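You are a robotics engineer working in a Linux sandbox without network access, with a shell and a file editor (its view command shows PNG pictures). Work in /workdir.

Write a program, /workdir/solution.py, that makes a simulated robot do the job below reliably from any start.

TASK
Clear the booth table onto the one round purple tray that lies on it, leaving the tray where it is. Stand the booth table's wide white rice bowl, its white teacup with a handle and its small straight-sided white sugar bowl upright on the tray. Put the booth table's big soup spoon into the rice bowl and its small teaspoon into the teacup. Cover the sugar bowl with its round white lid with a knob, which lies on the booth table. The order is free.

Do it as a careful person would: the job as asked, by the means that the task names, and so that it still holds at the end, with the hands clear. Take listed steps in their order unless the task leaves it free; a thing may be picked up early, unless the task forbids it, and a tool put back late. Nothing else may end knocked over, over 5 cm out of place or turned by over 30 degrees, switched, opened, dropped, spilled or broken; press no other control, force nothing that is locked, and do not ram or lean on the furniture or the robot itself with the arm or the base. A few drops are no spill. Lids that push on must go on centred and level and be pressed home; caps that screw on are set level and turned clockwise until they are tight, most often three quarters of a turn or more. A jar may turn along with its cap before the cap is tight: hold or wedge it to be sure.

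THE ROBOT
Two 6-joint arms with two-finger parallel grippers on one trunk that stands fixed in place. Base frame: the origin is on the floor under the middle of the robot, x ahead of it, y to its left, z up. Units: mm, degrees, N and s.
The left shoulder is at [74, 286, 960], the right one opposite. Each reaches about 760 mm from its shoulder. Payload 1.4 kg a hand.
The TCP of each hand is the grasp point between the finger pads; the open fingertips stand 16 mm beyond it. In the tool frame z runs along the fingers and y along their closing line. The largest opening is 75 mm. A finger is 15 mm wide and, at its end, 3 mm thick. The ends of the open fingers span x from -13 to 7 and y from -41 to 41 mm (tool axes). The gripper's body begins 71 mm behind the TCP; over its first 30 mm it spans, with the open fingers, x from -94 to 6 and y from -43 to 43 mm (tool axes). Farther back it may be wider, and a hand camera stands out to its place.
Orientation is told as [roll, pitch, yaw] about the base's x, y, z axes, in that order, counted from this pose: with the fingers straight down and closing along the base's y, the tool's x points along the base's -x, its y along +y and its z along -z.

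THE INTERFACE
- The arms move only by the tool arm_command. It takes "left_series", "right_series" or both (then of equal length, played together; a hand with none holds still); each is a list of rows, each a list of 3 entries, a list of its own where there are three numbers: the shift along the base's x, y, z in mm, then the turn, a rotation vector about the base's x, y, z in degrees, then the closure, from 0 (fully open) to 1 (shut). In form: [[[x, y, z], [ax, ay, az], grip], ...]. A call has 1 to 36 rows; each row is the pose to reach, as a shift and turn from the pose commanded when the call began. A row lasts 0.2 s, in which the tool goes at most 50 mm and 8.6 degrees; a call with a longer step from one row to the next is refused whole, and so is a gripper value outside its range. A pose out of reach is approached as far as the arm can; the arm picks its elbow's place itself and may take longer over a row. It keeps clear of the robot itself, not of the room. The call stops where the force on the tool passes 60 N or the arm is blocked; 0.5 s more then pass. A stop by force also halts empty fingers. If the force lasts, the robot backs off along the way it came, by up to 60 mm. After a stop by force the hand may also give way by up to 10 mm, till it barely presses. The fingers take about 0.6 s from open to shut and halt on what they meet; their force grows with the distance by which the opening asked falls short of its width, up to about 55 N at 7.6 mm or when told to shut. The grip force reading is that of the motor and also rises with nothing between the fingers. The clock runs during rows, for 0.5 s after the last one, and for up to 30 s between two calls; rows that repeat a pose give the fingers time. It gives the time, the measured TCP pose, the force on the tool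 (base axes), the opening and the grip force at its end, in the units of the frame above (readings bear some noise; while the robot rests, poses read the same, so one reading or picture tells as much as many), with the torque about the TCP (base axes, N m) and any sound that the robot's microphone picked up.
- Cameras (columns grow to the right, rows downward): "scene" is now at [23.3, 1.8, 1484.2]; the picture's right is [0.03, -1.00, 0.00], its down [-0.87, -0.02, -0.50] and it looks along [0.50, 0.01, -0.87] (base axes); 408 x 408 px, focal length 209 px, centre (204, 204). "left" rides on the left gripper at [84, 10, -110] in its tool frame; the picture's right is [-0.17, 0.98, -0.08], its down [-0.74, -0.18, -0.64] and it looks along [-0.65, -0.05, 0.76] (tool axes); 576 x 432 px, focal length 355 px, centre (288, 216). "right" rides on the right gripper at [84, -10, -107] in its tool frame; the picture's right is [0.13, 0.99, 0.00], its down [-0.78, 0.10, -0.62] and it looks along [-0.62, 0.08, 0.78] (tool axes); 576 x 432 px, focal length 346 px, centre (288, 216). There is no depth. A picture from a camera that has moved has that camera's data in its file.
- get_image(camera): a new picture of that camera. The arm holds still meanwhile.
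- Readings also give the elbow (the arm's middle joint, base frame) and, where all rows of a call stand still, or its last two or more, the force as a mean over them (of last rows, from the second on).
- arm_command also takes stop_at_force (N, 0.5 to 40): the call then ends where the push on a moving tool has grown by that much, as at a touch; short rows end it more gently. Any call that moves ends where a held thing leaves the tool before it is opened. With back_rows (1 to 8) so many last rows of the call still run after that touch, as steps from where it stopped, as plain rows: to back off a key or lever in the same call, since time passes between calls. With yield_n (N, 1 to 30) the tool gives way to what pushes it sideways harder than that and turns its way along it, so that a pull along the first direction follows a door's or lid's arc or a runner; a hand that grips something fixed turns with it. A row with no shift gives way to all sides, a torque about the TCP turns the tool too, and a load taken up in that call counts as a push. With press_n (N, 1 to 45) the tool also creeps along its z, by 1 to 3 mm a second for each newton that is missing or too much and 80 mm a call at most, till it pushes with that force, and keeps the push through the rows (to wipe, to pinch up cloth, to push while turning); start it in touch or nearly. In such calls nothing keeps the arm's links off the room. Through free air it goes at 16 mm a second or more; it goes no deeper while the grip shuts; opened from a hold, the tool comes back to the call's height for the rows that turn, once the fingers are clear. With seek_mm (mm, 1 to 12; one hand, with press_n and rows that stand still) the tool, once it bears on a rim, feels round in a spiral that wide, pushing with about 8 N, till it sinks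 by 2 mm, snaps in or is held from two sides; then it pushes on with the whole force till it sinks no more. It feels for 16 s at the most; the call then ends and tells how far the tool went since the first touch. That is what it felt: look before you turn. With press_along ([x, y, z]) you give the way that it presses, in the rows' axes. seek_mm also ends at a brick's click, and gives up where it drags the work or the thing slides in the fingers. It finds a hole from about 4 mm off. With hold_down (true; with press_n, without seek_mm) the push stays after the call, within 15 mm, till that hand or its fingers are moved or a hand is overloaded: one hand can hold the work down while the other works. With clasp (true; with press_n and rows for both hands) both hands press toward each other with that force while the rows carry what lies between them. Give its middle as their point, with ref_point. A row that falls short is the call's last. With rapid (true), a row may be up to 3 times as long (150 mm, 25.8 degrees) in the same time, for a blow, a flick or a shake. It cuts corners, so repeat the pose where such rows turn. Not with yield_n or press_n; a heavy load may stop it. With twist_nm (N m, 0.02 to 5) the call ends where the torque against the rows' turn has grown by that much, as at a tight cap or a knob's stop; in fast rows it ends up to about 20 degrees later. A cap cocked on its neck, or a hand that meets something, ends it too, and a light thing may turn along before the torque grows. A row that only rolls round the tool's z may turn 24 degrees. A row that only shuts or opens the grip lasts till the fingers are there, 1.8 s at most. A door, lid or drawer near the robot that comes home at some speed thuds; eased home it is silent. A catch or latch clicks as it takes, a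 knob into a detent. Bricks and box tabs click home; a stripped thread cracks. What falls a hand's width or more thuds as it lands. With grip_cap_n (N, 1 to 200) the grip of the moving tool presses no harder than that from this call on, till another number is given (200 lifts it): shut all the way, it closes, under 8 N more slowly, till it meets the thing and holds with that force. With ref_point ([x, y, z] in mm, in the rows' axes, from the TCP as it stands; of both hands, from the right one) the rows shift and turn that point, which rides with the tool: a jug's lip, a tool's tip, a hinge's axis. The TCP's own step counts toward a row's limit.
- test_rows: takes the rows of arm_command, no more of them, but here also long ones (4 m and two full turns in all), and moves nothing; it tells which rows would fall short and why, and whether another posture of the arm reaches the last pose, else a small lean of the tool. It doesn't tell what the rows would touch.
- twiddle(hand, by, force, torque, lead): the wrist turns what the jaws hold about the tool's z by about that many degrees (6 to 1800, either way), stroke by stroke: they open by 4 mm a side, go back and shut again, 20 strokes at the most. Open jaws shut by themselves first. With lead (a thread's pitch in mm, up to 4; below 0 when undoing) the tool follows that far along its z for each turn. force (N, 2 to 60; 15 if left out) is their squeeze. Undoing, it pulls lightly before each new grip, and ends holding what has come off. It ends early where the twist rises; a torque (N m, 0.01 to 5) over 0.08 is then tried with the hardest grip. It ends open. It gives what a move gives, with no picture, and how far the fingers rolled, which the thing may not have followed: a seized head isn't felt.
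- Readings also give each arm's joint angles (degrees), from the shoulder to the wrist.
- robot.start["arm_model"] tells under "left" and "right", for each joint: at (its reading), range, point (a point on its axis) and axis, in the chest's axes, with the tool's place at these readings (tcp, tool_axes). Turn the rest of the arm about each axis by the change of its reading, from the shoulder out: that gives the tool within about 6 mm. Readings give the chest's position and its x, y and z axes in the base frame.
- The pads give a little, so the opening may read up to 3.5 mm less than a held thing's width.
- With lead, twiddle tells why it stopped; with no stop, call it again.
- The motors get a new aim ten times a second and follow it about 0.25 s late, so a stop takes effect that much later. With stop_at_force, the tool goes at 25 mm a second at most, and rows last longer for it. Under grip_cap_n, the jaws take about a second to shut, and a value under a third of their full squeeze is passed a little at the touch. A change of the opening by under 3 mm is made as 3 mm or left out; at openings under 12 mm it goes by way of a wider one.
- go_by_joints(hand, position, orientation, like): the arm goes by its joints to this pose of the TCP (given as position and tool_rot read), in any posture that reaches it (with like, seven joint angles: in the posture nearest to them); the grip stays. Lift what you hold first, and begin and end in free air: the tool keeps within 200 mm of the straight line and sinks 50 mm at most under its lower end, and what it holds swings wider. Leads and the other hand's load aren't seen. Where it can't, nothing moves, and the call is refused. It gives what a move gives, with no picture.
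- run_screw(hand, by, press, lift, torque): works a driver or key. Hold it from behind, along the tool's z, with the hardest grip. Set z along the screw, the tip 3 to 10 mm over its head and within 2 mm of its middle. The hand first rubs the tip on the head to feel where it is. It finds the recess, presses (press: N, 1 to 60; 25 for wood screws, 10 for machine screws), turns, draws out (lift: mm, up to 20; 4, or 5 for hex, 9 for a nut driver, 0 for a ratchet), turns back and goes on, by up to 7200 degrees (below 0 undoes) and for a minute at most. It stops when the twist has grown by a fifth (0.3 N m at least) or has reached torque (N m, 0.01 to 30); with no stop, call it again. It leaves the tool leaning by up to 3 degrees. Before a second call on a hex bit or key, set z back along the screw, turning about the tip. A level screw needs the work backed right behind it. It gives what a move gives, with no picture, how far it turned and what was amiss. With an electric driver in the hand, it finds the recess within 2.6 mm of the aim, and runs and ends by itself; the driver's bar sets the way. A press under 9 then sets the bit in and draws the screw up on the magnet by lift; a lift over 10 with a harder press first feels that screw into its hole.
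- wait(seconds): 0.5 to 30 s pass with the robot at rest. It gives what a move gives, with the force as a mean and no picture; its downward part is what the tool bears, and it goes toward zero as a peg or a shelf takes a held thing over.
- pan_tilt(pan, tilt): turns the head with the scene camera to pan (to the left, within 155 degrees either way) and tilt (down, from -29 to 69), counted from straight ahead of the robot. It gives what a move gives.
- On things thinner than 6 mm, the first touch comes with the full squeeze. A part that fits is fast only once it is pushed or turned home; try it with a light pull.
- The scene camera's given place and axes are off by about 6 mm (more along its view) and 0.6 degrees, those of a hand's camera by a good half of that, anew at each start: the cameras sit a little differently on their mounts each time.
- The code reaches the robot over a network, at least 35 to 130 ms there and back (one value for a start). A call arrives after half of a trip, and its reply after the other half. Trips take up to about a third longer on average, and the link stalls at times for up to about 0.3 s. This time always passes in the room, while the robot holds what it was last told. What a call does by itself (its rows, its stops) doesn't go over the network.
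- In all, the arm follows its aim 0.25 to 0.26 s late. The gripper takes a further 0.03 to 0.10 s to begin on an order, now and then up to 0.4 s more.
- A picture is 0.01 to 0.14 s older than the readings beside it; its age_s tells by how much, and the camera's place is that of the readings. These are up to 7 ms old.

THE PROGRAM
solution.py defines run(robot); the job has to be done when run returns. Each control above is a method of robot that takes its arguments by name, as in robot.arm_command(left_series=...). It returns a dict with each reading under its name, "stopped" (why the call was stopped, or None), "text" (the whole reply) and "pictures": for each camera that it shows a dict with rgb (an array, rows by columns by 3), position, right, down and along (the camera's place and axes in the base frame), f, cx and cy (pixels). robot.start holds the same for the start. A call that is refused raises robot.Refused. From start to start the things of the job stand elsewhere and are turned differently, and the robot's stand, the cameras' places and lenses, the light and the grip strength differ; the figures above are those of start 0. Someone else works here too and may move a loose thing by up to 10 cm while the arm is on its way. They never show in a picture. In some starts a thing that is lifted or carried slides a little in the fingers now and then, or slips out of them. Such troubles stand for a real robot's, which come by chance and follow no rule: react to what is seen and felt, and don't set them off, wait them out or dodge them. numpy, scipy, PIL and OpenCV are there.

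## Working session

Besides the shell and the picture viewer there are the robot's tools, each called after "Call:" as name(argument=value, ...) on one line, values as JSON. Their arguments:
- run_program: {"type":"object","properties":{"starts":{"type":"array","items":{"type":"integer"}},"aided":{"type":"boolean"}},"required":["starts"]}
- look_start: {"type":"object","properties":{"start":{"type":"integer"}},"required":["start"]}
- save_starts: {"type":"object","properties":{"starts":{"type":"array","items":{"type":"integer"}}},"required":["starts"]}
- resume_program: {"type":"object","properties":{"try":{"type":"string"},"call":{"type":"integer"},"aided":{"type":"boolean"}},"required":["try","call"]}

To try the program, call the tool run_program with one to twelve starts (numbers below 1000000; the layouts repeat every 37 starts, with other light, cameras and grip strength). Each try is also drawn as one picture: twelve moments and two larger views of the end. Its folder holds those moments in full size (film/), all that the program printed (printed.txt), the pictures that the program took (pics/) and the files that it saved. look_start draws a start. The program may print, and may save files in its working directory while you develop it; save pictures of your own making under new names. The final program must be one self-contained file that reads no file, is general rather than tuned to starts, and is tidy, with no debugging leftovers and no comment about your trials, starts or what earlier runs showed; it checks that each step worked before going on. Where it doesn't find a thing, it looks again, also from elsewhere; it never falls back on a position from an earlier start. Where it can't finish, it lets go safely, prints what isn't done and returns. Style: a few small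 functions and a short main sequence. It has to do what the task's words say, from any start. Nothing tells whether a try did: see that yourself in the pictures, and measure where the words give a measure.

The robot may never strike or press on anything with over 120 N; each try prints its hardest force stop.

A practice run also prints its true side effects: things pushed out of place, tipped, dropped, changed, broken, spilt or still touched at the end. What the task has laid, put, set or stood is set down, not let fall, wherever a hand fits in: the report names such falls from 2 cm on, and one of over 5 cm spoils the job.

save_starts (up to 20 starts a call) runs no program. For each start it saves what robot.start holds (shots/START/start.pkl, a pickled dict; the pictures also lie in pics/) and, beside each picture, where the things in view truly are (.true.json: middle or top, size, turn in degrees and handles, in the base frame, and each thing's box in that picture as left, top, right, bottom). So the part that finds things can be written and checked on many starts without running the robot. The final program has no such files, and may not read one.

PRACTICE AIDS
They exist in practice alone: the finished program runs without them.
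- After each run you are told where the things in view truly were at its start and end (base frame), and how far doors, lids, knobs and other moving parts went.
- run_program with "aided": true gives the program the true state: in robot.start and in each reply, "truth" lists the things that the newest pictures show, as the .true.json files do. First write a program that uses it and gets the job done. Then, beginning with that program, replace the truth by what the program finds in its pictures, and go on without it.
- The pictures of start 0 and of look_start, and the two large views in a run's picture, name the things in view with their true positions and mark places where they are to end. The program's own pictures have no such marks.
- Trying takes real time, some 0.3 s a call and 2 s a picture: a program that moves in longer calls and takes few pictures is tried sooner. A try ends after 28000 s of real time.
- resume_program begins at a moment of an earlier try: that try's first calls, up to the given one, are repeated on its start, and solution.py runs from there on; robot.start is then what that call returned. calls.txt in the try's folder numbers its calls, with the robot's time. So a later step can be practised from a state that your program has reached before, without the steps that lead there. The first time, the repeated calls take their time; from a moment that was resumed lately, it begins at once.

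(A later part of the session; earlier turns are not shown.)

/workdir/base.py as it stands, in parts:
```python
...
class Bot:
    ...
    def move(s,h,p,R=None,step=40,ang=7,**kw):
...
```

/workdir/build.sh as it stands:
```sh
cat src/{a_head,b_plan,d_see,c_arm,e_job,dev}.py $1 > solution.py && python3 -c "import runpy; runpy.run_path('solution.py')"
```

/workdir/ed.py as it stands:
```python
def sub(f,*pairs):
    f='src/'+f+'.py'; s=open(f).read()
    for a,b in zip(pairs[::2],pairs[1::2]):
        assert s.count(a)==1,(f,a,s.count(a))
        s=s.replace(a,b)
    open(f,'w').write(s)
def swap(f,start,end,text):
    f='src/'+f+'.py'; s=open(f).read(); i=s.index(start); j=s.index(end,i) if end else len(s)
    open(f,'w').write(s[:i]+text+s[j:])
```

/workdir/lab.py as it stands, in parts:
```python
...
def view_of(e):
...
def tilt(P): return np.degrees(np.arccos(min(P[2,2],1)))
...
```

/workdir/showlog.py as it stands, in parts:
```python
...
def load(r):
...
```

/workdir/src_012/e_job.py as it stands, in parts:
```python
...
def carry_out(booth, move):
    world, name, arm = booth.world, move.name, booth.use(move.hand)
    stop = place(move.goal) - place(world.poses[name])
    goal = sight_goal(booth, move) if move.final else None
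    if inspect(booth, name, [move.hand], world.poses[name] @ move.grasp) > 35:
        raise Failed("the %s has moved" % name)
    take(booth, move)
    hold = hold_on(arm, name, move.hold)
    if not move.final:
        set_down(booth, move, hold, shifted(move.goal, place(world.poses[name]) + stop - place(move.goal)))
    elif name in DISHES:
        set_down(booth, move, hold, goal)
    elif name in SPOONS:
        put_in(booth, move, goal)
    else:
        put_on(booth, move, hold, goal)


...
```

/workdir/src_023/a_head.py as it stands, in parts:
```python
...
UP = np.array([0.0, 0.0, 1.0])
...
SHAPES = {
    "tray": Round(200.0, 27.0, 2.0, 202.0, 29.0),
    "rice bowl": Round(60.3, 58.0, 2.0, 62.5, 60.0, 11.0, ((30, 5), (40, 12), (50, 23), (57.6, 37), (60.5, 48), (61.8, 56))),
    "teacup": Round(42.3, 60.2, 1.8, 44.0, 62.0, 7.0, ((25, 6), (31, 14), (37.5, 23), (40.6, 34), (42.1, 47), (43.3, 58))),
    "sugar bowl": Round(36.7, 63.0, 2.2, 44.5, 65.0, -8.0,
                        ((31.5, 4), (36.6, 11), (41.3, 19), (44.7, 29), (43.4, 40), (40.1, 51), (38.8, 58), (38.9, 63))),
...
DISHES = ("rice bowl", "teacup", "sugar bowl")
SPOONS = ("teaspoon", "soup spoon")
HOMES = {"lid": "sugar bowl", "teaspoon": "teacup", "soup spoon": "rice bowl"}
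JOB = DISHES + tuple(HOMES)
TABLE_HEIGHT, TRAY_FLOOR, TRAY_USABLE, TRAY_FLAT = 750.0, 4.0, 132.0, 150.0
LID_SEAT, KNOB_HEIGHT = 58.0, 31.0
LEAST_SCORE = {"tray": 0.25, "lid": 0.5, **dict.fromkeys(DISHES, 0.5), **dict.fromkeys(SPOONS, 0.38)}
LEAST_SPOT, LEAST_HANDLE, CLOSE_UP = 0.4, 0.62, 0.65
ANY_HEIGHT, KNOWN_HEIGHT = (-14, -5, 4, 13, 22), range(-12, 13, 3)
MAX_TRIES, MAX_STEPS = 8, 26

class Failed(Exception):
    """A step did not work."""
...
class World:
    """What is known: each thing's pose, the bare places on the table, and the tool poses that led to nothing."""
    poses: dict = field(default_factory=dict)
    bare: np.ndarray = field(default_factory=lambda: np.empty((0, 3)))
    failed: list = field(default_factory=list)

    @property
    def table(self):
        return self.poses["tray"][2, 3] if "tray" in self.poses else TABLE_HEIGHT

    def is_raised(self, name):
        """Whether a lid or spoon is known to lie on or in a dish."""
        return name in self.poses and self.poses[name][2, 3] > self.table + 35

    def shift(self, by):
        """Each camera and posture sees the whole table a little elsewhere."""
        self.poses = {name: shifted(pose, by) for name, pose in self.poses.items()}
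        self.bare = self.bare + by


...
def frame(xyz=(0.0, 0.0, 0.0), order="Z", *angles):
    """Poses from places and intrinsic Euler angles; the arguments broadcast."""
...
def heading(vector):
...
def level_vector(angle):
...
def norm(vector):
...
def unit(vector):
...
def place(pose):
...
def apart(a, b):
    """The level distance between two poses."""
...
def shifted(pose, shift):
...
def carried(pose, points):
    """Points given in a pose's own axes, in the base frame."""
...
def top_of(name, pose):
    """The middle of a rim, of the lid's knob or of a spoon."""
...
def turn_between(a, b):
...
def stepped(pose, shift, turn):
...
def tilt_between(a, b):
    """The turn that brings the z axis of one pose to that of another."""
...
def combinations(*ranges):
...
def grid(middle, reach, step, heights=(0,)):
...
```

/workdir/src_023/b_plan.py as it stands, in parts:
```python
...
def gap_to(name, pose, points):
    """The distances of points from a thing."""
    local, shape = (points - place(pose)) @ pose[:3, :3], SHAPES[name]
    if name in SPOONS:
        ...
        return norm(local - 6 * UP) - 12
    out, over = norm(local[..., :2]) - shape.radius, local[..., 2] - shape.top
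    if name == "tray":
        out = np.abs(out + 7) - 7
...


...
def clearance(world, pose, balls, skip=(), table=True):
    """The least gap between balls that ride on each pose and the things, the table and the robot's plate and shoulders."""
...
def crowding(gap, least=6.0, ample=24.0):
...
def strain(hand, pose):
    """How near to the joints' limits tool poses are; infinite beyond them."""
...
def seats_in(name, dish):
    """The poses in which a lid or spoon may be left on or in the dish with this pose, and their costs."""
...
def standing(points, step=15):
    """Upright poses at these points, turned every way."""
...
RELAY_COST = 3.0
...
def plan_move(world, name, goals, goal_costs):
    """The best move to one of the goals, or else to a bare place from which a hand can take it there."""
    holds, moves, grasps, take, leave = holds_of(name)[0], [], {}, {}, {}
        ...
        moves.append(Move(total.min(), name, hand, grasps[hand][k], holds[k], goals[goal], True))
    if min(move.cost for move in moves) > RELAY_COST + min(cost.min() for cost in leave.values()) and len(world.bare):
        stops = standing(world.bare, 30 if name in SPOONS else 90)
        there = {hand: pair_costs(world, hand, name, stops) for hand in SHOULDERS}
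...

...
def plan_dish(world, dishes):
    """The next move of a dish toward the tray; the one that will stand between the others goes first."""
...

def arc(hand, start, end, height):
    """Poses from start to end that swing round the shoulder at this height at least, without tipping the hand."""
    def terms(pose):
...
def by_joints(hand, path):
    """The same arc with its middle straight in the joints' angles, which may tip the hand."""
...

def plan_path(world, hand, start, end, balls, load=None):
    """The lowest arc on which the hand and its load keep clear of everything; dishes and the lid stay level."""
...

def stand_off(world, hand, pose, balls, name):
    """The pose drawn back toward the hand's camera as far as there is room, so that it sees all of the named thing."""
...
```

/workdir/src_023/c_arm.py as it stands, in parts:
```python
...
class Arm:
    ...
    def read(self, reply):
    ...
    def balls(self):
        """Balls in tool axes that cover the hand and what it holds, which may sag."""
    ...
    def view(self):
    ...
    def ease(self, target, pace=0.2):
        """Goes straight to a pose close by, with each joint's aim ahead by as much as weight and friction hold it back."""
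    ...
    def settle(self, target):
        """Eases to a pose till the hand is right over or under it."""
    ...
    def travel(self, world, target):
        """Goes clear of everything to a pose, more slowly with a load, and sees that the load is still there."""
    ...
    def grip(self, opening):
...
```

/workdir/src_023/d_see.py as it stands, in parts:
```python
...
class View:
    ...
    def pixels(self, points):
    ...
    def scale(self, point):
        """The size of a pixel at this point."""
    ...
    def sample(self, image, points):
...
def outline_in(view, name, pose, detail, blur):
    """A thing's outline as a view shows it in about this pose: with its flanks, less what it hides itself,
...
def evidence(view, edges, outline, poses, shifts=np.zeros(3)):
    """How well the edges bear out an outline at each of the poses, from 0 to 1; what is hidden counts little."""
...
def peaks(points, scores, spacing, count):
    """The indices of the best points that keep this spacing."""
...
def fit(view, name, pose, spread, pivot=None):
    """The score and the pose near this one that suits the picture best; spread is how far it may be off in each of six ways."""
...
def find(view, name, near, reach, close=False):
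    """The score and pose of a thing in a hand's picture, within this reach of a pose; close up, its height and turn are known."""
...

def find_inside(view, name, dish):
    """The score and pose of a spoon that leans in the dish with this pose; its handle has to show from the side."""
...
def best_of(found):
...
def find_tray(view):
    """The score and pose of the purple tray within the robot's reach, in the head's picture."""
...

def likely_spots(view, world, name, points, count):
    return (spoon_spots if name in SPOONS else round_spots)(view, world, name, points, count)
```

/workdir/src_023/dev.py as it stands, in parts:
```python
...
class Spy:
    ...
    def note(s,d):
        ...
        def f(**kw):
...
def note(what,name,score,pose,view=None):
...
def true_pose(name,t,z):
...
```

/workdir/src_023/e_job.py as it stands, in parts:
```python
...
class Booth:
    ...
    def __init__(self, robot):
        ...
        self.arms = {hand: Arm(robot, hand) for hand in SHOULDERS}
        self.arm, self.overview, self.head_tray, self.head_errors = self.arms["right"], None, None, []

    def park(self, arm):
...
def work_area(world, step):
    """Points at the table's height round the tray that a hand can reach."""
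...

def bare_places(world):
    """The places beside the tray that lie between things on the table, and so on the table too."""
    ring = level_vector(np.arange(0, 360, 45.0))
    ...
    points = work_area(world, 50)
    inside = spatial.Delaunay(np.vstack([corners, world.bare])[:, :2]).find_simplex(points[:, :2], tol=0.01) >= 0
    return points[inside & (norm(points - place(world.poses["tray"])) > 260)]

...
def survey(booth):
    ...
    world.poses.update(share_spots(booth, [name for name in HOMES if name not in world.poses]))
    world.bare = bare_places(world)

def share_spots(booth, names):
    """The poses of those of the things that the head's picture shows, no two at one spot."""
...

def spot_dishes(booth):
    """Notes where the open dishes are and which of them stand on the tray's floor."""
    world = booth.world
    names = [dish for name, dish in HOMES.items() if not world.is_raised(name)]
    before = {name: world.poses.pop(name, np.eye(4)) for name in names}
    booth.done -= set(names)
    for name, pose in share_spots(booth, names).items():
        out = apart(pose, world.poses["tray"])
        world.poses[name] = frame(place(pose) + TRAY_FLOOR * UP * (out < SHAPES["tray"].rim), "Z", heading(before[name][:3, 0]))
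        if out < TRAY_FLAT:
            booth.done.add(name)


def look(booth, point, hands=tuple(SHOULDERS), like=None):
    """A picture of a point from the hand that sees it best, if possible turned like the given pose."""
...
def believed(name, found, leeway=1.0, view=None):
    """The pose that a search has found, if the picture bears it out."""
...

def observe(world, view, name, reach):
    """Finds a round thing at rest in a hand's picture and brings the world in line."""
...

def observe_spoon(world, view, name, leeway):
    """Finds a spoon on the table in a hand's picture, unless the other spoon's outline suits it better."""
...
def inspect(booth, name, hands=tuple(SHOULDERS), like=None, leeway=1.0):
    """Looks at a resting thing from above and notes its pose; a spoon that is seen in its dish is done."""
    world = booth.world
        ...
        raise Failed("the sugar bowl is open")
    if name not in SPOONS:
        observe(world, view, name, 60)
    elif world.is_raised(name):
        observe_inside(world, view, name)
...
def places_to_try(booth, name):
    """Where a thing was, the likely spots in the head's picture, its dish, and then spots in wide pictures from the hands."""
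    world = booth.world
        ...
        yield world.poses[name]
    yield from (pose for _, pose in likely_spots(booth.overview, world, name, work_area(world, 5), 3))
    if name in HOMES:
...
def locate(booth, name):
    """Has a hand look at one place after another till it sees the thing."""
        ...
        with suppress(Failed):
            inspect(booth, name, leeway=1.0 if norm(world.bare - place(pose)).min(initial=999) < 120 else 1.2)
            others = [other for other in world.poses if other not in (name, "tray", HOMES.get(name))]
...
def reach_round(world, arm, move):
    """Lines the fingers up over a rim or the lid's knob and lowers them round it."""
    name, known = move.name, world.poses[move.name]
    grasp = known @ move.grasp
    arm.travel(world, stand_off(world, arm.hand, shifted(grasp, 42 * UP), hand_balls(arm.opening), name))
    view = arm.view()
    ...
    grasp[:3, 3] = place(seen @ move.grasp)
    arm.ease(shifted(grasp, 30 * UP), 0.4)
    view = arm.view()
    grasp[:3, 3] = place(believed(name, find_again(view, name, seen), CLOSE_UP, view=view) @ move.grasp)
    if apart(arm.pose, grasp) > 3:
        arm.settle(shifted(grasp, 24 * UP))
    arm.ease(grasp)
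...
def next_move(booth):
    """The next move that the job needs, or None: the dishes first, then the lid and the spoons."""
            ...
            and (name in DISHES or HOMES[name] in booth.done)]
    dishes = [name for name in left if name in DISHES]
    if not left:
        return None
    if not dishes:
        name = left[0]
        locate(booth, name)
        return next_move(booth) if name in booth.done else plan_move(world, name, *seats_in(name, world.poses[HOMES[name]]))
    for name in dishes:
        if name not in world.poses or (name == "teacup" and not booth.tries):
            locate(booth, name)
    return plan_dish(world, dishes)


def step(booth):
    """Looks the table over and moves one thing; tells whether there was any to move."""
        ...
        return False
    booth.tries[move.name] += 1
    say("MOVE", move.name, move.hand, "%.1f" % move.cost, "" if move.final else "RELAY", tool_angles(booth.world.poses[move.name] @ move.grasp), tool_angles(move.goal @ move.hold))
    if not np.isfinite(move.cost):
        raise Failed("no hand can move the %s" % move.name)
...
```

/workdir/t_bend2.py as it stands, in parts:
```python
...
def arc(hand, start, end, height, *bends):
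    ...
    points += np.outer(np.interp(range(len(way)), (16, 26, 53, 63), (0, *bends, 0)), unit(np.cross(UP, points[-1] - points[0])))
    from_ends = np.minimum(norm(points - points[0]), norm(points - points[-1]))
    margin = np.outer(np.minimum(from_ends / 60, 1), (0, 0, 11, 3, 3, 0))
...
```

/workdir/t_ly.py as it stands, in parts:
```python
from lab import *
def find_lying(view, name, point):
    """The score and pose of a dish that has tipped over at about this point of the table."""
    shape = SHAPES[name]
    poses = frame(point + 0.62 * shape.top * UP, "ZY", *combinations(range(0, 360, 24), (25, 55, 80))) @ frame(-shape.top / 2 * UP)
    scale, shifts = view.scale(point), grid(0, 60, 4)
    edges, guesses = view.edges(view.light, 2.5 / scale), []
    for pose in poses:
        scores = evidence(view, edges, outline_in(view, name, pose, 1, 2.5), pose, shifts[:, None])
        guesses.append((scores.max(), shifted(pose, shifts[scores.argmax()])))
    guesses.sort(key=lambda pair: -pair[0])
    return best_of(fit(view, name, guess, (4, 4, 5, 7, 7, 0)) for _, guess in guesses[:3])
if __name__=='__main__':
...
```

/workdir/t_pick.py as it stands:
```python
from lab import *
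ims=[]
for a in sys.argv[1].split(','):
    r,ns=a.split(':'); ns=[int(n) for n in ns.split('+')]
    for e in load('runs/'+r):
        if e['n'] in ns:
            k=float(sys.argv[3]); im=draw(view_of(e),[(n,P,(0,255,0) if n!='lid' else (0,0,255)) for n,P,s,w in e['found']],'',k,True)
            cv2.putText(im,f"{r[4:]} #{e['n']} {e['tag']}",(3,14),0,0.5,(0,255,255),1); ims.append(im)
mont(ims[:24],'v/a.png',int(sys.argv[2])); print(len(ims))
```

```bash
cd /workdir && cat > t_pale.py <<'EOF'
from lab import *
exec(open('src/e_job.py').read())
def pale_spots(view, world, name, points, count):
    """The poses at the palest blobs that no known thing explains, where a round thing may lie in any way."""
    points = points[clearance(world, frame(points), np.array([(0, 0, 50, 20)]), (name,), table=False) > 0]
    light, size = np.log(view.rgb.min(2)), SHAPES[name].radius / view.scale(points.mean(0))
    near, wide = (ndimage.gaussian_filter(light * view.shown, k * size) / (ndimage.gaussian_filter(view.shown, k * size) + 1e-6) for k in (0.5, 1.5))
    scores = view.sample((near - wide) * view.shown, points + SHAPES[name].top / 2 * UP)
    return [(scores[k], frame(points[k])) for k in peaks(points, scores, 70, count)]
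ims=[]
for r in ['023_start25','023_start10','023_start16','023_start22','023_start61','023_start62','022_start21','022_start24','022_start26','022_start43','022_start44','022_start50','021_start15','021_start19','021_start20','021_start9']:
    E=[e for e in load('runs/'+r) if e['cam']=='scene']
    out=[]
    for e in (E[:2] if r=='023_start25' else E[:1]+E[3:4]):
        v=view_of(e); T=e['T']; z=T['tray']['foot_top_z'][0]
        w=World({n:true_pose(n,t,z) for n,t in T.items()})
        for name in (*DISHES,'lid'):
            if name not in w.poses: continue
            S=pale_spots(v,w,name,work_area(w,5),6)
            d=[apart(P,w.poses[name]) for s,P in S]; k=int(np.argmin(d))
            out.append('%d/%.0f/%.2f'%(k,d[k],S[k][0]))
    print(r,*out)
EOF
python3 t_pale.py; python3 t_pick.py 023_start25:4+26 2 2
```

```text
2Traceback (most recent call last):
  File "/workdir/t_pale.py", line 15, in <module>
    v=view_of(e); T=e['T']; z=T['tray']['foot_top_z'][0]
                              ~~~~~~~~~^^^^^^^^^^^^^^
KeyError: 'foot_top_z'
```

View /workdir/v/a.png

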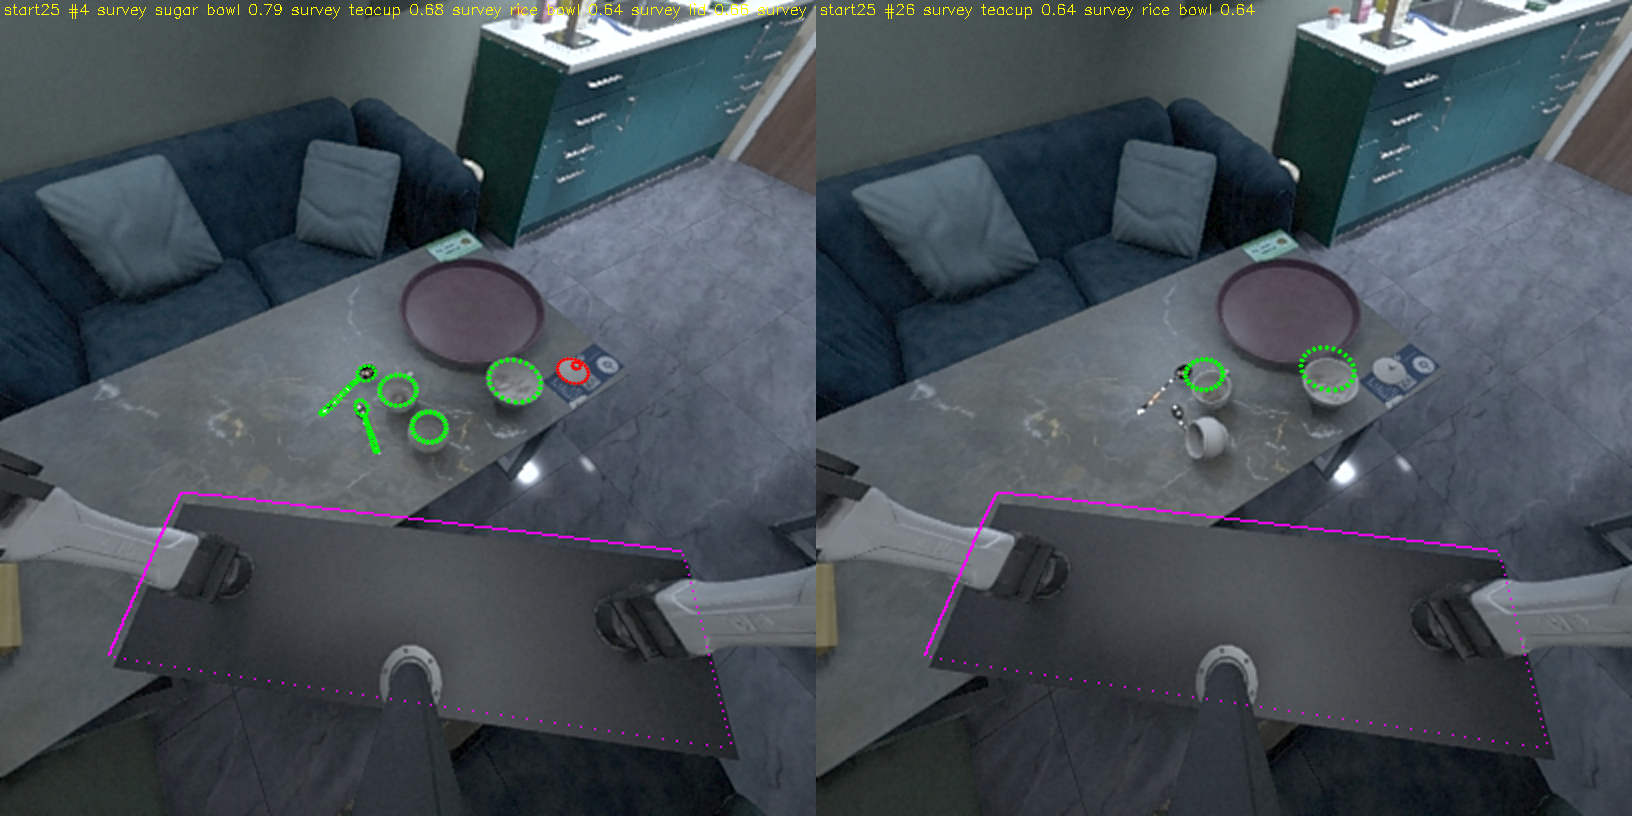

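```bash
cd /workdir && sed -i "s/z=T\['tray'\]\['foot_top_z'\]\[0\]/z=E[0]['T']['rice bowl']['foot_top_z'][0]/" t_pale.py && python3 t_pale.py
```

```text
023_start25 1/22/0.42 0/346/0.91 0/239/0.90 1/18/0.41 1/22/0.42 4/334/0.34 2/13/0.36 1/18/0.40
023_start10 0/148/0.65 4/339/0.38 0/257/0.91 5/23/0.35 3/256/0.42 0/387/0.90 0/306/0.89 3/26/0.40
023_start16 0/193/0.58 0/298/0.83 0/157/0.83 3/10/0.32 2/33/0.43 1/259/0.42 1/327/0.43 4/10/0.32
023_start22 0/521/0.41 0/134/0.51 5/354/0.32 5/7/0.31 2/34/0.37 0/394/0.46 0/337/0.45 5/7/0.32
023_start61 5/9/0.29 0/157/0.69 0/300/0.68 2/12/0.30 1/409/0.40 3/207/0.28 2/333/0.30 2/15/0.33
023_start62 0/226/0.62 0/345/0.92 0/240/0.91 4/13/0.33 1/43/0.40 1/452/0.37 1/373/0.37 2/13/0.36
022_start21 0/520/0.48 1/135/0.53 1/255/0.53 4/11/0.39 0/368/0.49 0/156/0.54 0/297/0.54 3/11/0.42
022_start24 1/28/0.39 0/137/0.67 0/279/0.67 2/20/0.37 1/425/0.39 0/137/0.65 0/354/0.65 1/20/0.40
022_start26 5/298/0.38 5/511/0.34 5/353/0.35 3/13/0.41 1/270/0.43 1/178/0.46 4/302/0.36 2/13/0.41
022_start43 1/530/0.41 1/136/0.48 1/302/0.47 3/23/0.35 1/50/0.44 3/227/0.35 1/302/0.44 3/23/0.36
022_start44 4/411/0.38 3/261/0.36 2/232/0.38 0/283/0.46 0/354/0.43 0/203/0.49 0/326/0.49 2/283/0.40
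022_start50 5/124/0.34 0/208/0.53 0/308/0.52 4/179/0.32 4/39/0.35 0/347/0.49 1/312/0.47 4/180/0.31
021_start15 3/211/0.44 2/380/0.45 2/253/0.45 5/271/0.39 3/308/0.43 2/383/0.45 1/323/0.49 5/280/0.39
021_start19 5/28/0.33 0/309/0.73 0/134/0.72 1/22/0.36 5/28/0.33 1/216/0.40 3/232/0.32 2/22/0.36
021_start20 4/170/0.42 1/151/0.53 1/389/0.53 4/240/0.41 2/324/0.46 1/170/0.50 1/316/0.50 4/234/0.40
021_start9 1/554/0.55 4/553/0.42 4/475/0.42 1/597/0.57 1/366/0.55 2/303/0.57 4/383/0.41 5/189/0.36
```

```bash
cd /workdir && cat > t_pale.py <<'EOF'
from lab import *
exec(open('src/e_job.py').read())
def changed_spots(view, earlier, world, name, points, count):
    """The poses where the head's picture shows something that an earlier one did not and that no known thing explains."""
    points = points[clearance(world, frame(points), np.array([(0, 0, 50, 20)]), (name,), table=False) > 0]
    now, then = (ndimage.gaussian_gradient_magnitude(each.light, 1.0) for each in (view, earlier))
    scores = view.sample(ndimage.gaussian_filter((now - then) * view.shown * earlier.shown, 7), points + SHAPES[name].top / 2 * UP)
    return [(scores[k], frame(points[k])) for k in peaks(points, scores, 70, count)]
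ims=[]
for r in ['023_start25','023_start10','023_start16','023_start22','023_start61','023_start62','022_start21','022_start24','022_start26','022_start43','022_start44','022_start50','021_start15','021_start19','021_start20','021_start9']:
    E=[e for e in load('runs/'+r) if e['cam']=='scene']
    out=[]
    for e in (E[1:2] if r=='023_start25' else E[3:4]):
        v=view_of(e); T=e['T']; z=E[0]['T']['rice bowl']['foot_top_z'][0]
        w=World({n:true_pose(n,t,z) for n,t in T.items()})
        v.eye+=place(w.poses['tray'])-place(find_tray(v)[1])
        for name in JOB:
            if name not in w.poses or name not in E[0]['T'] or apart(w.poses[name],true_pose(name,E[0]['T'][name],z))<40: continue
            S=changed_spots(v,view_of(E[0]),w,name,work_area(w,5),4)
            d=[apart(P,w.poses[name]) for s,P in S]; k=int(np.argmin(d))
            out.append('%s %d/%.0f/%.3f/%.3f'%(name[:4],k,d[k],S[k][0],S[1][0]))
    print(r,*out)
EOF
python3 t_pale.py
```

```text
023_start25 suga 0/29/0.066/0.050
023_start10 rice 1/28/0.106/0.106 teac 2/26/0.087/0.091 suga 1/21/0.100/0.100
023_start16 rice 0/38/0.144/0.124 teac 1/50/0.120/0.120 suga 2/25/0.089/0.117
023_start22 rice 0/31/0.137/0.105 teac 3/28/0.079/0.098 suga 2/38/0.083/0.109
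023_start61 rice 2/41/0.107/0.108 teac 3/71/0.083/0.106 suga 1/10/0.105/0.105
023_start62 rice 0/23/0.112/0.096 teac 2/13/0.082/0.096 suga 0/19/0.102/0.092
022_start21 rice 0/34/0.149/0.112 teac 3/11/0.078/0.105 suga 2/24/0.094/0.105
022_start24 rice 1/40/0.112/0.112 suga 3/10/0.087/0.097
022_start26 rice 0/17/0.134/0.105 teac 0/27/0.103/0.094 suga 1/35/0.088/0.088
022_start43 rice 2/31/0.115/0.152 teac 3/11/0.096/0.116
022_start44 rice 3/40/0.107/0.113 teac 1/18/0.108/0.108 suga 1/23/0.107/0.107
022_start50 rice 1/28/0.131/0.131 teac 2/27/0.091/0.094 suga 1/33/0.106/0.106
021_start15 rice 2/33/0.064/0.070 suga 0/9/0.093/0.069
021_start19 teac 1/44/0.075/0.075 suga 1/25/0.076/0.076
021_start20 rice 0/34/0.114/0.100 teac 2/41/0.076/0.091 suga 1/34/0.098/0.098
021_start9 rice 0/23/0.122/0.093 teac 3/67/0.067/0.089 suga 1/289/0.090/0.090
```

```bash
cd /workdir && cat > e27.py <<'EOF'
from ed import *
sub('a_head',
'''    """What is known: each thing's pose, the bare places on the table, and the tool poses that led to nothing."""''',
'''    """What is known: each thing's pose, points of the table's top, and the tool poses that led to nothing."""''',
'    bare: np.ndarray','    ground: np.ndarray',
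'self.bare = self.bare + by','self.ground = self.ground + by',
'''    def shift(self, by):''',
'''    def is_tipped(self, name):
        return name in self.poses and self.poses[name][2, 2] < UPRIGHT

    def stands_on_tray(self, name):
        return name in self.poses and not self.is_tipped(name) and apart(self.poses[name], self.poses["tray"]) < TRAY_FLAT

    def beyond_table(self, poses):
        """How far poses lie outside what is known of the table."""
        return norm(place(poses)[..., None, :2] - self.ground[:, :2]).min(-1, initial=np.inf)

    def shift(self, by):''',
'LID_SEAT, KNOB_HEIGHT = 58.0, 31.0','LID_SEAT, KNOB_HEIGHT, UPRIGHT = 58.0, 31.0, np.cos(np.radians(15))',
'MAX_TRIES, MAX_STEPS = 8, 26','MAX_TRIES, MAX_STEPS = 8, 30')
sub('b_plan',
"local[..., 2] - shape.top\n","np.abs(local[..., 2] - shape.top / 2) - shape.top / 2\n",
'''    if min(move.cost for move in moves) > RELAY_COST + min(cost.min() for cost in leave.values()) and len(world.bare):
        stops = standing(world.bare, 30 if name in SPOONS else 90)''',
'''    beside_tray = world.ground[norm(world.ground - place(world.poses["tray"])) > 260]
    if min(move.cost for move in moves) > RELAY_COST + min(cost.min() for cost in leave.values()) and len(beside_tray):
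        stops = standing(beside_tray, 30 if name in SPOONS else 90)''',
'''def arc(hand, start, end, height):
    """Poses from start to end that swing round the shoulder at this height at least, without tipping the hand."""''',
'''def arc(hand, start, end, height, bend):
    """Poses from start to end that swing round the shoulder, this high at least and bent aside, without tipping the hand."""''',
'''    from_ends = np.minimum(norm(points - points[0])''',
'''    points += np.outer(np.interp(range(len(way)), (16, 26, 53, 63), (0, bend, bend, 0)), unit(np.cross(UP, points[-1] - points[0])))
    from_ends = np.minimum(norm(points - points[0])''')
swap('b_plan','def plan_path','def stand_off','''def tightness(world, path, balls, load):
    """How much of the room that is wanted along a path is lacking; near its ends less is wanted."""
    gaps = clearance(world, path, balls, (load,))
    wanted = np.min([gaps[end] - 3 + apart(path, path[end]) / 2 for end in (0, -1)], 0).clip(max=22)
    return ((wanted - gaps) / np.maximum(wanted - 3, 8)).max(initial=0)


def plan_path(world, hand, start, end, balls, load=None):
    """The lowest arc on which the hand and its load keep clear of everything.
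    Dishes and the lid stay level, and dishes go round other things where the table has room."""
    heights = np.arange(min(start[2, 3], end[2, 3], 1100), 1101.0, 10.0)
    stray = {bend: world.beyond_table(arc(hand, start, end, 0, bend)[26:54]).max() for bend in range(-120, 121, 40)}
    bends = [bend for bend in stray if bend == 0 or load in DISHES and stray[bend] < 45]
    ways = sorted(itertools.product(heights, bends), key=lambda way: way[0] + abs(way[1]) / 5)
    paths = [arc(hand, start, end, *way) for way in ways]
    paths += [by_joints(hand, path) for path in paths if load in (None, *SPOONS)]
    lack = np.array([tightness(world, path, balls, load) for path in paths])
    if lack.min() > 1:
        raise Failed("no clear way for the %s hand" % hand)
    return paths[np.argmax(lack < lack.min() + 0.05)]


''')
sub('d_see','def find_inside(','''def find_lying(view, name, point):
    """The score and pose of a dish that has tipped over at about this point of the table."""
    shape = SHAPES[name]
    poses = frame(point + 0.62 * shape.top * UP, "ZY", *combinations(range(0, 360, 24), (25, 55, 80))) @ frame(-shape.top / 2 * UP)
    edges, shifts = view.edges(view.light, 2.5 / view.scale(point)), grid(0, 60, 4)
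    scores = np.array([evidence(view, edges, outline_in(view, name, pose, 1, 2.5), pose, shifts[:, None]) for pose in poses])
    guesses = shifted(poses, shifts[scores.argmax(1)])[np.argsort(-scores.max(1))[:3]]
    return best_of(fit(view, name, guess, (4, 4, 5, 7, 7, 0)) for guess in guesses)


def find_inside(''',
'def likely_spots(','''def changed_spots(view, earlier, world, name, points, count):
    """The poses at which the head's picture shows something that an earlier one did not and no known thing explains."""
    points = points[clearance(world, frame(points), np.array([(0, 0, 55, 25)]), (name,), table=False) > 0]
    now, then = (ndimage.gaussian_gradient_magnitude(each.light, 1.0) for each in (view, earlier))
    scores = view.sample(ndimage.gaussian_filter((now - then) * view.shown * earlier.shown, 7), points + SHAPES[name].top / 2 * UP)
    return frame(points[peaks(points, scores, 70, count)])


def likely_spots(''')
sub('e_job',
'''        self.arm, self.overview, self.head_tray, self.head_errors = self.arms["right"], None, None, []
''','''        self.arm, self.head_tray, self.head_errors = self.arms["right"], None, []
        self.overview, self.overview_before = None, {}
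''',
'''def bare_places(world):
    """The places beside the tray that lie between things on the table, and so on the table too."""''',
'''def table_points(world):
    """Points that lie between things on the table, and so on the table too."""''',
'''    inside = spatial.Delaunay(np.vstack([corners, world.bare])[:, :2]).find_simplex(points[:, :2], tol=0.01) >= 0
    return points[inside & (norm(points - place(world.poses["tray"])) > 260)]''',
'''    return points[spatial.Delaunay(np.vstack([corners, world.ground])[:, :2]).find_simplex(points[:, :2], tol=0.01) >= 0]''',
'world.bare = bare_places(world)','world.ground = table_points(world)',
'''def observe_spoon(''','''def observe_dish(world, view, name):
    """Finds a dish in a hand's picture, upright or tipped over."""
    known = world.poses[name]
    if world.is_tipped(name):
        world.poses[name] = frame((place(known) + top_of(name, known)) * (0.5, 0.5, 0) + world.table * UP)
    score, lying = find_lying(view, name, place(world.poses[name]))
    note("lying", name, score, lying, view if lying[2, 2] < UPRIGHT else None)
    if lying[2, 2] < UPRIGHT and score > 0.08 + max(find(view, name, world.poses[name], 60)[0], LEAST_SCORE[name]):
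        world.poses[name] = stepped(known, place(lying) - place(known), tilt_between(known, lying))
    else:
        observe(world, view, name, 60)


def observe_spoon(''',
'''    """Looks at a resting thing from above and notes its pose; a spoon that is seen in its dish is done."""''',
'''    """Looks at a resting thing from above and notes its pose; a dish seen on the tray or a spoon seen in its dish is done."""''',
'''    if name not in SPOONS:
        observe(world, view, name, 60)
    elif world''','''    if name in DISHES:
        observe_dish(world, view, name)
        if world.stands_on_tray(name):
            booth.done.add(name)
    elif name == "lid":
        observe(world, view, name, 60)
    elif world''',
'''    """Where a thing was, the likely spots in the head's picture, its dish, and then spots in wide pictures from the hands."""''',
'''    """Where a thing was, the changed and the likely spots in the head's picture, its dish, and spots in wide pictures from the hands."""''',
'''    yield from (pose for _, pose in likely_spots(booth.overview''','''    if name in booth.overview_before and name not in SPOONS:
        yield from changed_spots(booth.overview, booth.overview_before[name], world, name, work_area(world, 5), 2)
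    yield from (pose for _, pose in likely_spots(booth.overview''',
'norm(world.bare - place(pose)).min(initial=999) < 120','world.beyond_table(pose) < 120',
'''    name, known = move.name, world.poses[move.name]
    grasp = known @ move.grasp
    arm.travel(world, stand_off(world, arm.hand, shifted(grasp, 42 * UP)''','''    name, known = move.name, world.poses[move.name]
    grasp, axis = known @ move.grasp, known[:3, 2]
    arm.travel(world, stand_off(world, arm.hand, shifted(grasp, 42 * axis)''',
'arm.ease(shifted(grasp, 30 * UP), 0.4)','arm.ease(shifted(grasp, 30 * axis), 0.4)',
'''    if apart(arm.pose, grasp) > 3:
        arm.settle(shifted(grasp, 24 * UP))''','''    if apart(arm.pose, shifted(grasp, 30 * axis)) > 3:
        arm.settle(shifted(grasp, 24 * axis))''',
'''    booth.tries[move.name] += 1
''','''    booth.tries[move.name] += 1
    booth.overview_before[move.name] = booth.overview
''')
swap('e_job','def spot_dishes','def look(','''def spot_dishes(booth):
    """Notes where the open, upright dishes are; one that has moved or is off the tray's floor is not done."""
    world = booth.world
    names = [dish for name, dish in HOMES.items() if not world.is_raised(name) and not world.is_tipped(dish)]
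    before = {name: world.poses.pop(name, np.eye(4)) for name in names}
    for name, pose in share_spots(booth, names).items():
        floor = TRAY_FLOOR * (apart(pose, world.poses["tray"]) < SHAPES["tray"].rim)
        world.poses[name] = frame(place(pose) + floor * UP, "Z", heading(before[name][:3, 0]))
    booth.done -= {name for name in names if not world.stands_on_tray(name) or apart(world.poses[name], before[name]) > 30}


''')
swap('e_job','''    dishes = [name for name in left if name in DISHES]
    if not left''','def step(','''    dishes = [name for name in left if name in DISHES]
    for name in dishes or left[:1]:
        if name in HOMES or name not in world.poses or booth.tries[name] or (name == "teacup" and not booth.tries):
            locate(booth, name)
    if booth.done.intersection(left):
        return next_move(booth)
    if dishes:
        return plan_dish(world, dishes)
    return plan_move(world, left[0], *seats_in(left[0], world.poses[HOMES[left[0]]])) if left else None


''')
EOF
python3 e27.py && sed -i 's/w.bare=G\[.*$/w.ground=G[spatial.Delaunay(P[:,:2]).find_simplex(G[:,:2])>=0]/' simplan.py && bash build.sh && grep -n "bare" src/*.py
cat > t_ly2.py <<'EOF'
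from lab import *
for r in sorted(glob.glob('runs/02[123]_*')):
    out=[]
    for e in load(r):
        if e['cam']=='scene' or e[e['cam']+'_grip_width']<70: continue
        for n,P,s,w in e['found']:
            if n in DISHES and s>0.45 and w=='observe':
                v=view_of(e); sc,L=find_lying(v,n,place(P)+(8,-5,0))
                if tilt(L)>13 or sc>s+0.04: out.append('%d %s %.2f/%.2f/%d'%(e['n'],n[:4],s,sc,tilt(L)))
                else: out.append('.')
    print(r,*out,flush=True)
EOF
timeout 550 python3 t_ly2.py
```

```text
src/b_plan.py:178:    """The best move to one of the goals, or else to a bare place from which a hand can take it there."""
src/b_plan.py:202:    bare, total = World({"tray": world.poses["tray"]}), 0.0
src/b_plan.py:209:            take = pair_costs(bare, hand, name, world.poses[name][None])[0] if name in world.poses else np.zeros(1)
src/b_plan.py:211:            leave = (pair_costs(bare, hand, name, poses) + seating_costs(name) + take).min(1)
runs/021_start15 6 teac 0.79/0.81/19 10 suga 0.82/0.78/28 24 suga 0.81/0.76/29 53 rice 0.78/0.76/22 73 rice 0.74/0.52/78 104 teac 0.81/0.66/102 132 suga 0.80/0.74/84 . 347 rice 0.80/0.62/72
runs/021_start19 . . . 48 teac 0.79/0.74/59 79 rice 0.78/0.72/49 108 suga 0.79/0.72/60 228 teac 0.83/0.80/52 311 rice 0.80/0.77/58
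runs/021_start20 6 teac 0.74/0.79/7 . . 65 rice 0.73/0.57/74 . 128 suga 0.83/0.80/27 347 rice 0.81/0.79/20
runs/021_start38 6 teac 0.74/0.73/19 10 suga 0.81/0.72/97 39 rice 0.78/0.61/85 69 teac 0.78/0.61/42 97 suga 0.76/0.65/76 . 239 rice 0.79/0.76/46
runs/021_start47 . 11 rice 0.81/0.83/50 . 67 teac 0.80/0.72/55 94 suga 0.76/0.66/62 . .
runs/021_start9 . . 36 rice 0.78/0.56/76 68 suga 0.76/0.65/59 80 suga 0.80/0.65/58 130 suga 0.78/0.66/74 349 rice 0.81/0.80/28
runs/022_start21 . . 39 teac 0.78/0.73/55 67 rice 0.72/0.50/60 96 suga 0.79/0.70/64 . 237 rice 0.79/0.69/62
runs/022_start24 6 teac 0.83/0.83/17 10 suga 0.81/0.69/61 45 rice 0.77/0.63/80 78 teac 0.79/0.55/50 . 123 teac 0.77/0.70/59 . 162 suga 0.79/0.73/66 . 324 rice 0.77/0.74/54
runs/022_start26 . . . 69 rice 0.78/0.84/23 99 suga 0.79/0.69/82 . 217 rice 0.81/0.54/68
runs/022_start43 6 teac 0.79/0.82/16 10 suga 0.77/0.67/89 . 57 rice 0.76/0.80/17 . 116 suga 0.76/0.65/81 . 271 rice 0.81/0.64/87
runs/022_start44 6 teac 0.71/0.76/24 . . 65 rice 0.75/0.72/46 91 suga 0.78/0.67/74 232 teac 0.83/0.83/33 277 rice 0.75/0.68/57
runs/022_start50 6 teac 0.79/0.80/17 . 39 rice 0.76/0.76/59 72 teac 0.75/0.69/65 101 suga 0.79/0.73/74 206 teac 0.82/0.75/60 .
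runs/023_start10 . 10 suga 0.76/0.60/89 41 rice 0.74/0.75/93 70 teac 0.69/0.62/90 108 suga 0.80/0.73/75 . 268 rice 0.83/0.54/50
runs/023_start16 . 11 teac 0.80/0.75/60 40 suga 0.83/0.74/56 68 rice 0.58/0.60/65 96 suga 0.76/0.70/64 . 200 rice 0.81/0.78/60
runs/023_start22 6 teac 0.80/0.81/20 10 suga 0.73/0.60/83 37 rice 0.69/0.68/84 . 91 suga 0.80/0.75/70 . 234 rice 0.75/0.72/52
runs/023_start25 . 10 suga 0.81/0.74/59 51 suga 0.60/0.70/23 89 teac 0.75/0.64/81 118 rice 0.69/0.64/61 130 rice 0.84/0.61/77 . . 332 teac 0.81/0.57/48 340 teac 0.76/0.69/68 375 rice 0.77/0.73/60
runs/023_start61 6 teac 0.76/0.77/14 10 suga 0.75/0.66/104 39 teac 0.80/0.60/43 67 rice 0.71/0.47/71 96 suga 0.79/0.71/73 . 254 rice 0.79/0.76/57
runs/023_start62 6 teac 0.71/0.78/17 . 39 rice 0.64/0.66/68 67 teac 0.76/0.60/78 97 suga 0.78/0.69/57 . 180 teac 0.79/0.67/58 216 rice 0.80/0.78/54
```

```bash
cd /workdir && cat > t_ly3.py <<'EOF'
from lab import *
C=float(sys.argv[1]); MODE=sys.argv[2]
def extent(view,name,pose):
    o=outline_in(view,name,pose,3,1)
    if MODE=='rows': return len(o)
    return len(np.unique(view.pixels(carried(pose,o[:,:3]))//(5/view.scale(place(pose))),axis=0))
def find_lying(view, name, point):
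    shape = SHAPES[name]
    poses = frame(point + 0.62 * shape.top * UP, "ZY", *combinations(range(0, 360, 24), (15, 38, 60, 82))) @ frame(-shape.top / 2 * UP)
    edges, shifts = view.edges(view.light, 2.5 / view.scale(point)), grid(0, 60, 4)
    scores = np.array([evidence(view, edges, outline_in(view, name, pose, 1, 2.5), pose, shifts[:, None]) for pose in poses])
    def worth(f): return (f[0]-C)*extent(view,name,f[1])
    guesses = sorted(zip(scores.max(1),shifted(poses, shifts[scores.argmax(1)])),key=worth)[-4:]
    return max((fit(view, name, guess, (4, 4, 5, 7, 7, 0)) for _,guess in guesses),key=worth)
out=[]
for e in load('runs/023_start25'):
    t=e['T']['sugar bowl']
    if e['cam']=='scene' or t['tilt']<20: continue
    v=view_of(e); c=np.array(t['centre'])
    if v.sample(v.shown,c+35*level_vector(np.arange(0,360,30.))).mean()<0.75 or norm(v.eye-c)>350: continue
    s,P=find_lying(v,'sugar bowl',c*(1,1,0)+(15,-10,765)); out.append('%d %.2f/%d/%d'%(e['n'],s,tilt(P),heading(P[:3,2])))
print(*out,sep=' | ')
for r in sorted(glob.glob('runs/023_*')):
    out=[]
    for e in load(r):
        if e['cam']=='scene' or e[e['cam']+'_grip_width']<70: continue
        for n,P,s,w in e['found']:
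            if n in DISHES and s>0.45 and w=='observe':
                v=view_of(e); sc,L=find_lying(v,n,place(P)+(8,-5,0))
                if tilt(L)>13 or sc>s+0.04: out.append('%d %s %.2f/%.2f/%d'%(e['n'],n[:4],s,sc,tilt(L)))
                else: out.append('.')
    print(r,*out,flush=True)
EOF
(python3 t_ly3.py 0.25 rows > s0.txt &  python3 t_ly3.py 0.25 cells > s1.txt; wait); cat s0.txt s1.txt
```

```text
40 0.74/60/120 | 51 0.67/61/120 | 70 0.74/60/119 | 89 0.76/56/119 | 91 0.43/79/50 | 157 0.71/59/119 | 160 0.71/56/119 | 168 0.74/57/118 | 183 0.71/59/120 | 186 0.63/55/119 | 194 0.74/55/119 | 201 0.75/60/120 | 223 0.69/60/120 | 226 0.71/57/118 | 234 0.75/59/120 | 237 0.65/55/120 | 245 0.68/59/119 | 248 0.63/55/120 | 250 0.39/76/-148
runs/023_start10 . . . . . 231 teac 0.83/0.84/35 268 rice 0.83/0.85/30
runs/023_start16 . . . 68 rice 0.58/0.60/65 . 163 teac 0.84/0.84/31 .
runs/023_start22 . . . . . . .
runs/023_start25 . . 51 suga 0.60/0.68/28 . . . 176 teac 0.84/0.84/32 . . . .
runs/023_start61 . . . . . . .
runs/023_start62 . . . . . . . 216 rice 0.80/0.77/54
40 0.74/60/120 | 51 0.70/65/119 | 70 0.74/60/119 | 89 0.76/56/119 | 91 0.34/79/-144 | 157 0.71/59/119 | 160 0.71/56/119 | 168 0.74/57/118 | 183 0.71/59/120 | 186 0.63/55/119 | 194 0.74/55/119 | 201 0.75/60/120 | 223 0.69/60/120 | 226 0.71/57/118 | 234 0.75/59/120 | 237 0.48/83/-138 | 245 0.68/59/119 | 248 0.63/55/120 | 250 0.39/76/-148
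runs/023_start10 6 teac 0.82/0.82/31 . . . . . 268 rice 0.83/0.85/30
runs/023_start16 . . . 68 rice 0.58/0.60/65 . 163 teac 0.84/0.84/31 .
runs/023_start22 . . . . . . .
runs/023_start25 6 teac 0.81/0.82/30 . 51 suga 0.60/0.68/32 . . . 176 teac 0.84/0.84/32 . . . .
runs/023_start61 . . . . 96 suga 0.79/0.50/65 . .
runs/023_start62 . . . . . . . .
```

```bash
cd /workdir && cat > e28.py <<'EOF'
from ed import *
swap('d_see','def find_lying(','def find_inside(','''def find_lying(view, name, point):
    """The score and pose of a dish that has tipped over at about this point of the table; the pose that explains most wins."""
    def worth(found):
        return (found[0] - 0.25) * len(outline_in(view, name, found[1], 3, 1.0))

    top, ways = SHAPES[name].top * UP, combinations(range(0, 360, 24), (15, 38, 60, 82))
    poses = frame(point + 0.62 * top, "ZY", *ways) @ frame(-top / 2)
    edges, shifts = view.edges(view.light, 2.5 / view.scale(point)), grid(0, 60, 4)
    scores = np.array([evidence(view, edges, outline_in(view, name, pose, 1, 2.5), pose, shifts[:, None]) for pose in poses])
    guesses = sorted(zip(scores.max(1), shifted(poses, shifts[scores.argmax(1)])), key=worth)[-4:]
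    return max((fit(view, name, guess, (4, 4, 5, 7, 7, 0)) for _, guess in guesses), key=worth)


''')
swap('e_job','def observe_dish(','def observe_spoon(','''def observe_dish(world, view, name):
    """Finds a dish in a hand's picture, upright or tipped over."""
    known = world.poses[name]
    upright = frame((place(known) + top_of(name, known)) * (0.5, 0.5, 0) + world.table * UP) if world.is_tipped(name) else known
    found = find(view, name, upright, 60)
    score, lying = find_lying(view, name, place(upright)) if found[0] < SURELY_UPRIGHT else found
    if lying[2, 2] < UPRIGHT and score > 0.06 + max(found[0], LEAST_SCORE[name]):
        note("lying %.2f" % found[0], name, score, lying, view)
        world.poses[name] = stepped(known, place(lying) - place(known), tilt_between(known, lying))
    else:
        line_up(world, name, upright, believed(name, found, view=view))


''')
swap('e_job','def observe(','def observe_dish(','''def line_up(world, name, known, seen):
    """Notes where an upright round thing is seen; unless it has moved, the rest of the world is off by as much."""
    shift = top_of(name, seen) - top_of(name, known)
    world.shift(shift if norm(shift[:2]) < 28 or name == "tray" else shift * UP)
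    world.poses[name] = shifted(known, shift)


def observe(world, view, name, reach):
    """Finds an upright round thing in a hand's picture."""
    line_up(world, name, world.poses[name], believed(name, find(view, name, world.poses[name], reach), view=view))


''')
sub('a_head','LEAST_SPOT, LEAST_HANDLE, CLOSE_UP = 0.4, 0.62, 0.65','LEAST_SPOT, LEAST_HANDLE, SURELY_UPRIGHT, CLOSE_UP = 0.4, 0.62, 0.68, 0.65')
EOF
python3 e28.py && bash build.sh && head -30 runs/023_start25/calls.txt | cut -c1-150
```

```text
1 4.8 s arm_command
2 7.6 s arm_command
3 8.7 s pan_tilt
4 8.8 s get_image
5 18.3 s arm_command
6 18.3 s get_image
7 29.3 s arm_command
8 29.4 s get_image
9 32.8 s arm_command
10 32.9 s get_image
11 35.5 s arm_command
12 35.6 s get_image
13 38.1 s arm_command
14 38.1 s get_image
15 40.2 s arm_command
16 41.8 s arm_command
17 43.1 s arm_command
18 45.3 s arm_command
19 47.5 s arm_command
20 48.2 s go_by_joints
21 49.4 s arm_command
22 50.8 s arm_command
23 52.7 s arm_command
24 57.6 s arm_command
25 58.7 s pan_tilt
26 58.7 s get_image
27 65.6 s arm_command
28 65.6 s get_image
29 72.5 s arm_command
30 72.5 s get_image
```

```bash
cd /workdir && cat > x_tip.py <<'EOF'

JOB=DISHES
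_sd=set_down; TIPPED=set()
def set_down(booth,move,goal):
    arm,name=booth.arm,move.name
    if name in TIPPED or name=='rice bowl' and len(TIPPED)<2: return _sd(booth,move,goal)
    TIPPED.add(name); rng=np.random.default_rng(int(abs(goal[0,3])*100))
    at=goal if rng.random()<0.4 else booth.world.poses[name]
    d,sp=combinations(range(0,360,20),range(0,360,20))
    P=frame(place(at)+(SHAPES[name].radius+16)*UP,'ZYZ',d,78,sp)@frame(-SHAPES[name].top/2*UP); T=P@move.hold
    c=strain(arm.hand,T)+strain(arm.hand,shifted(T,50*UP))+crowding(clearance(booth.world,T,arm.balls(),(name,)))+(norm(turn_between(arm.pose,T))/120)**2+rng.random(len(T))
    if not np.isfinite(c.min()): return _sd(booth,move,goal)
    arm.travel(booth.world,T[c.argmin()]); arm.grip(40); arm.ease(shifted(arm.pose,35*P[c.argmin(),:3,2]+20*UP)); SPY.wait(seconds=3)
    raise Failed('tipped on purpose %s'%name)
EOF
bash build.sh x_tip.py
```

```text
(no output)
```

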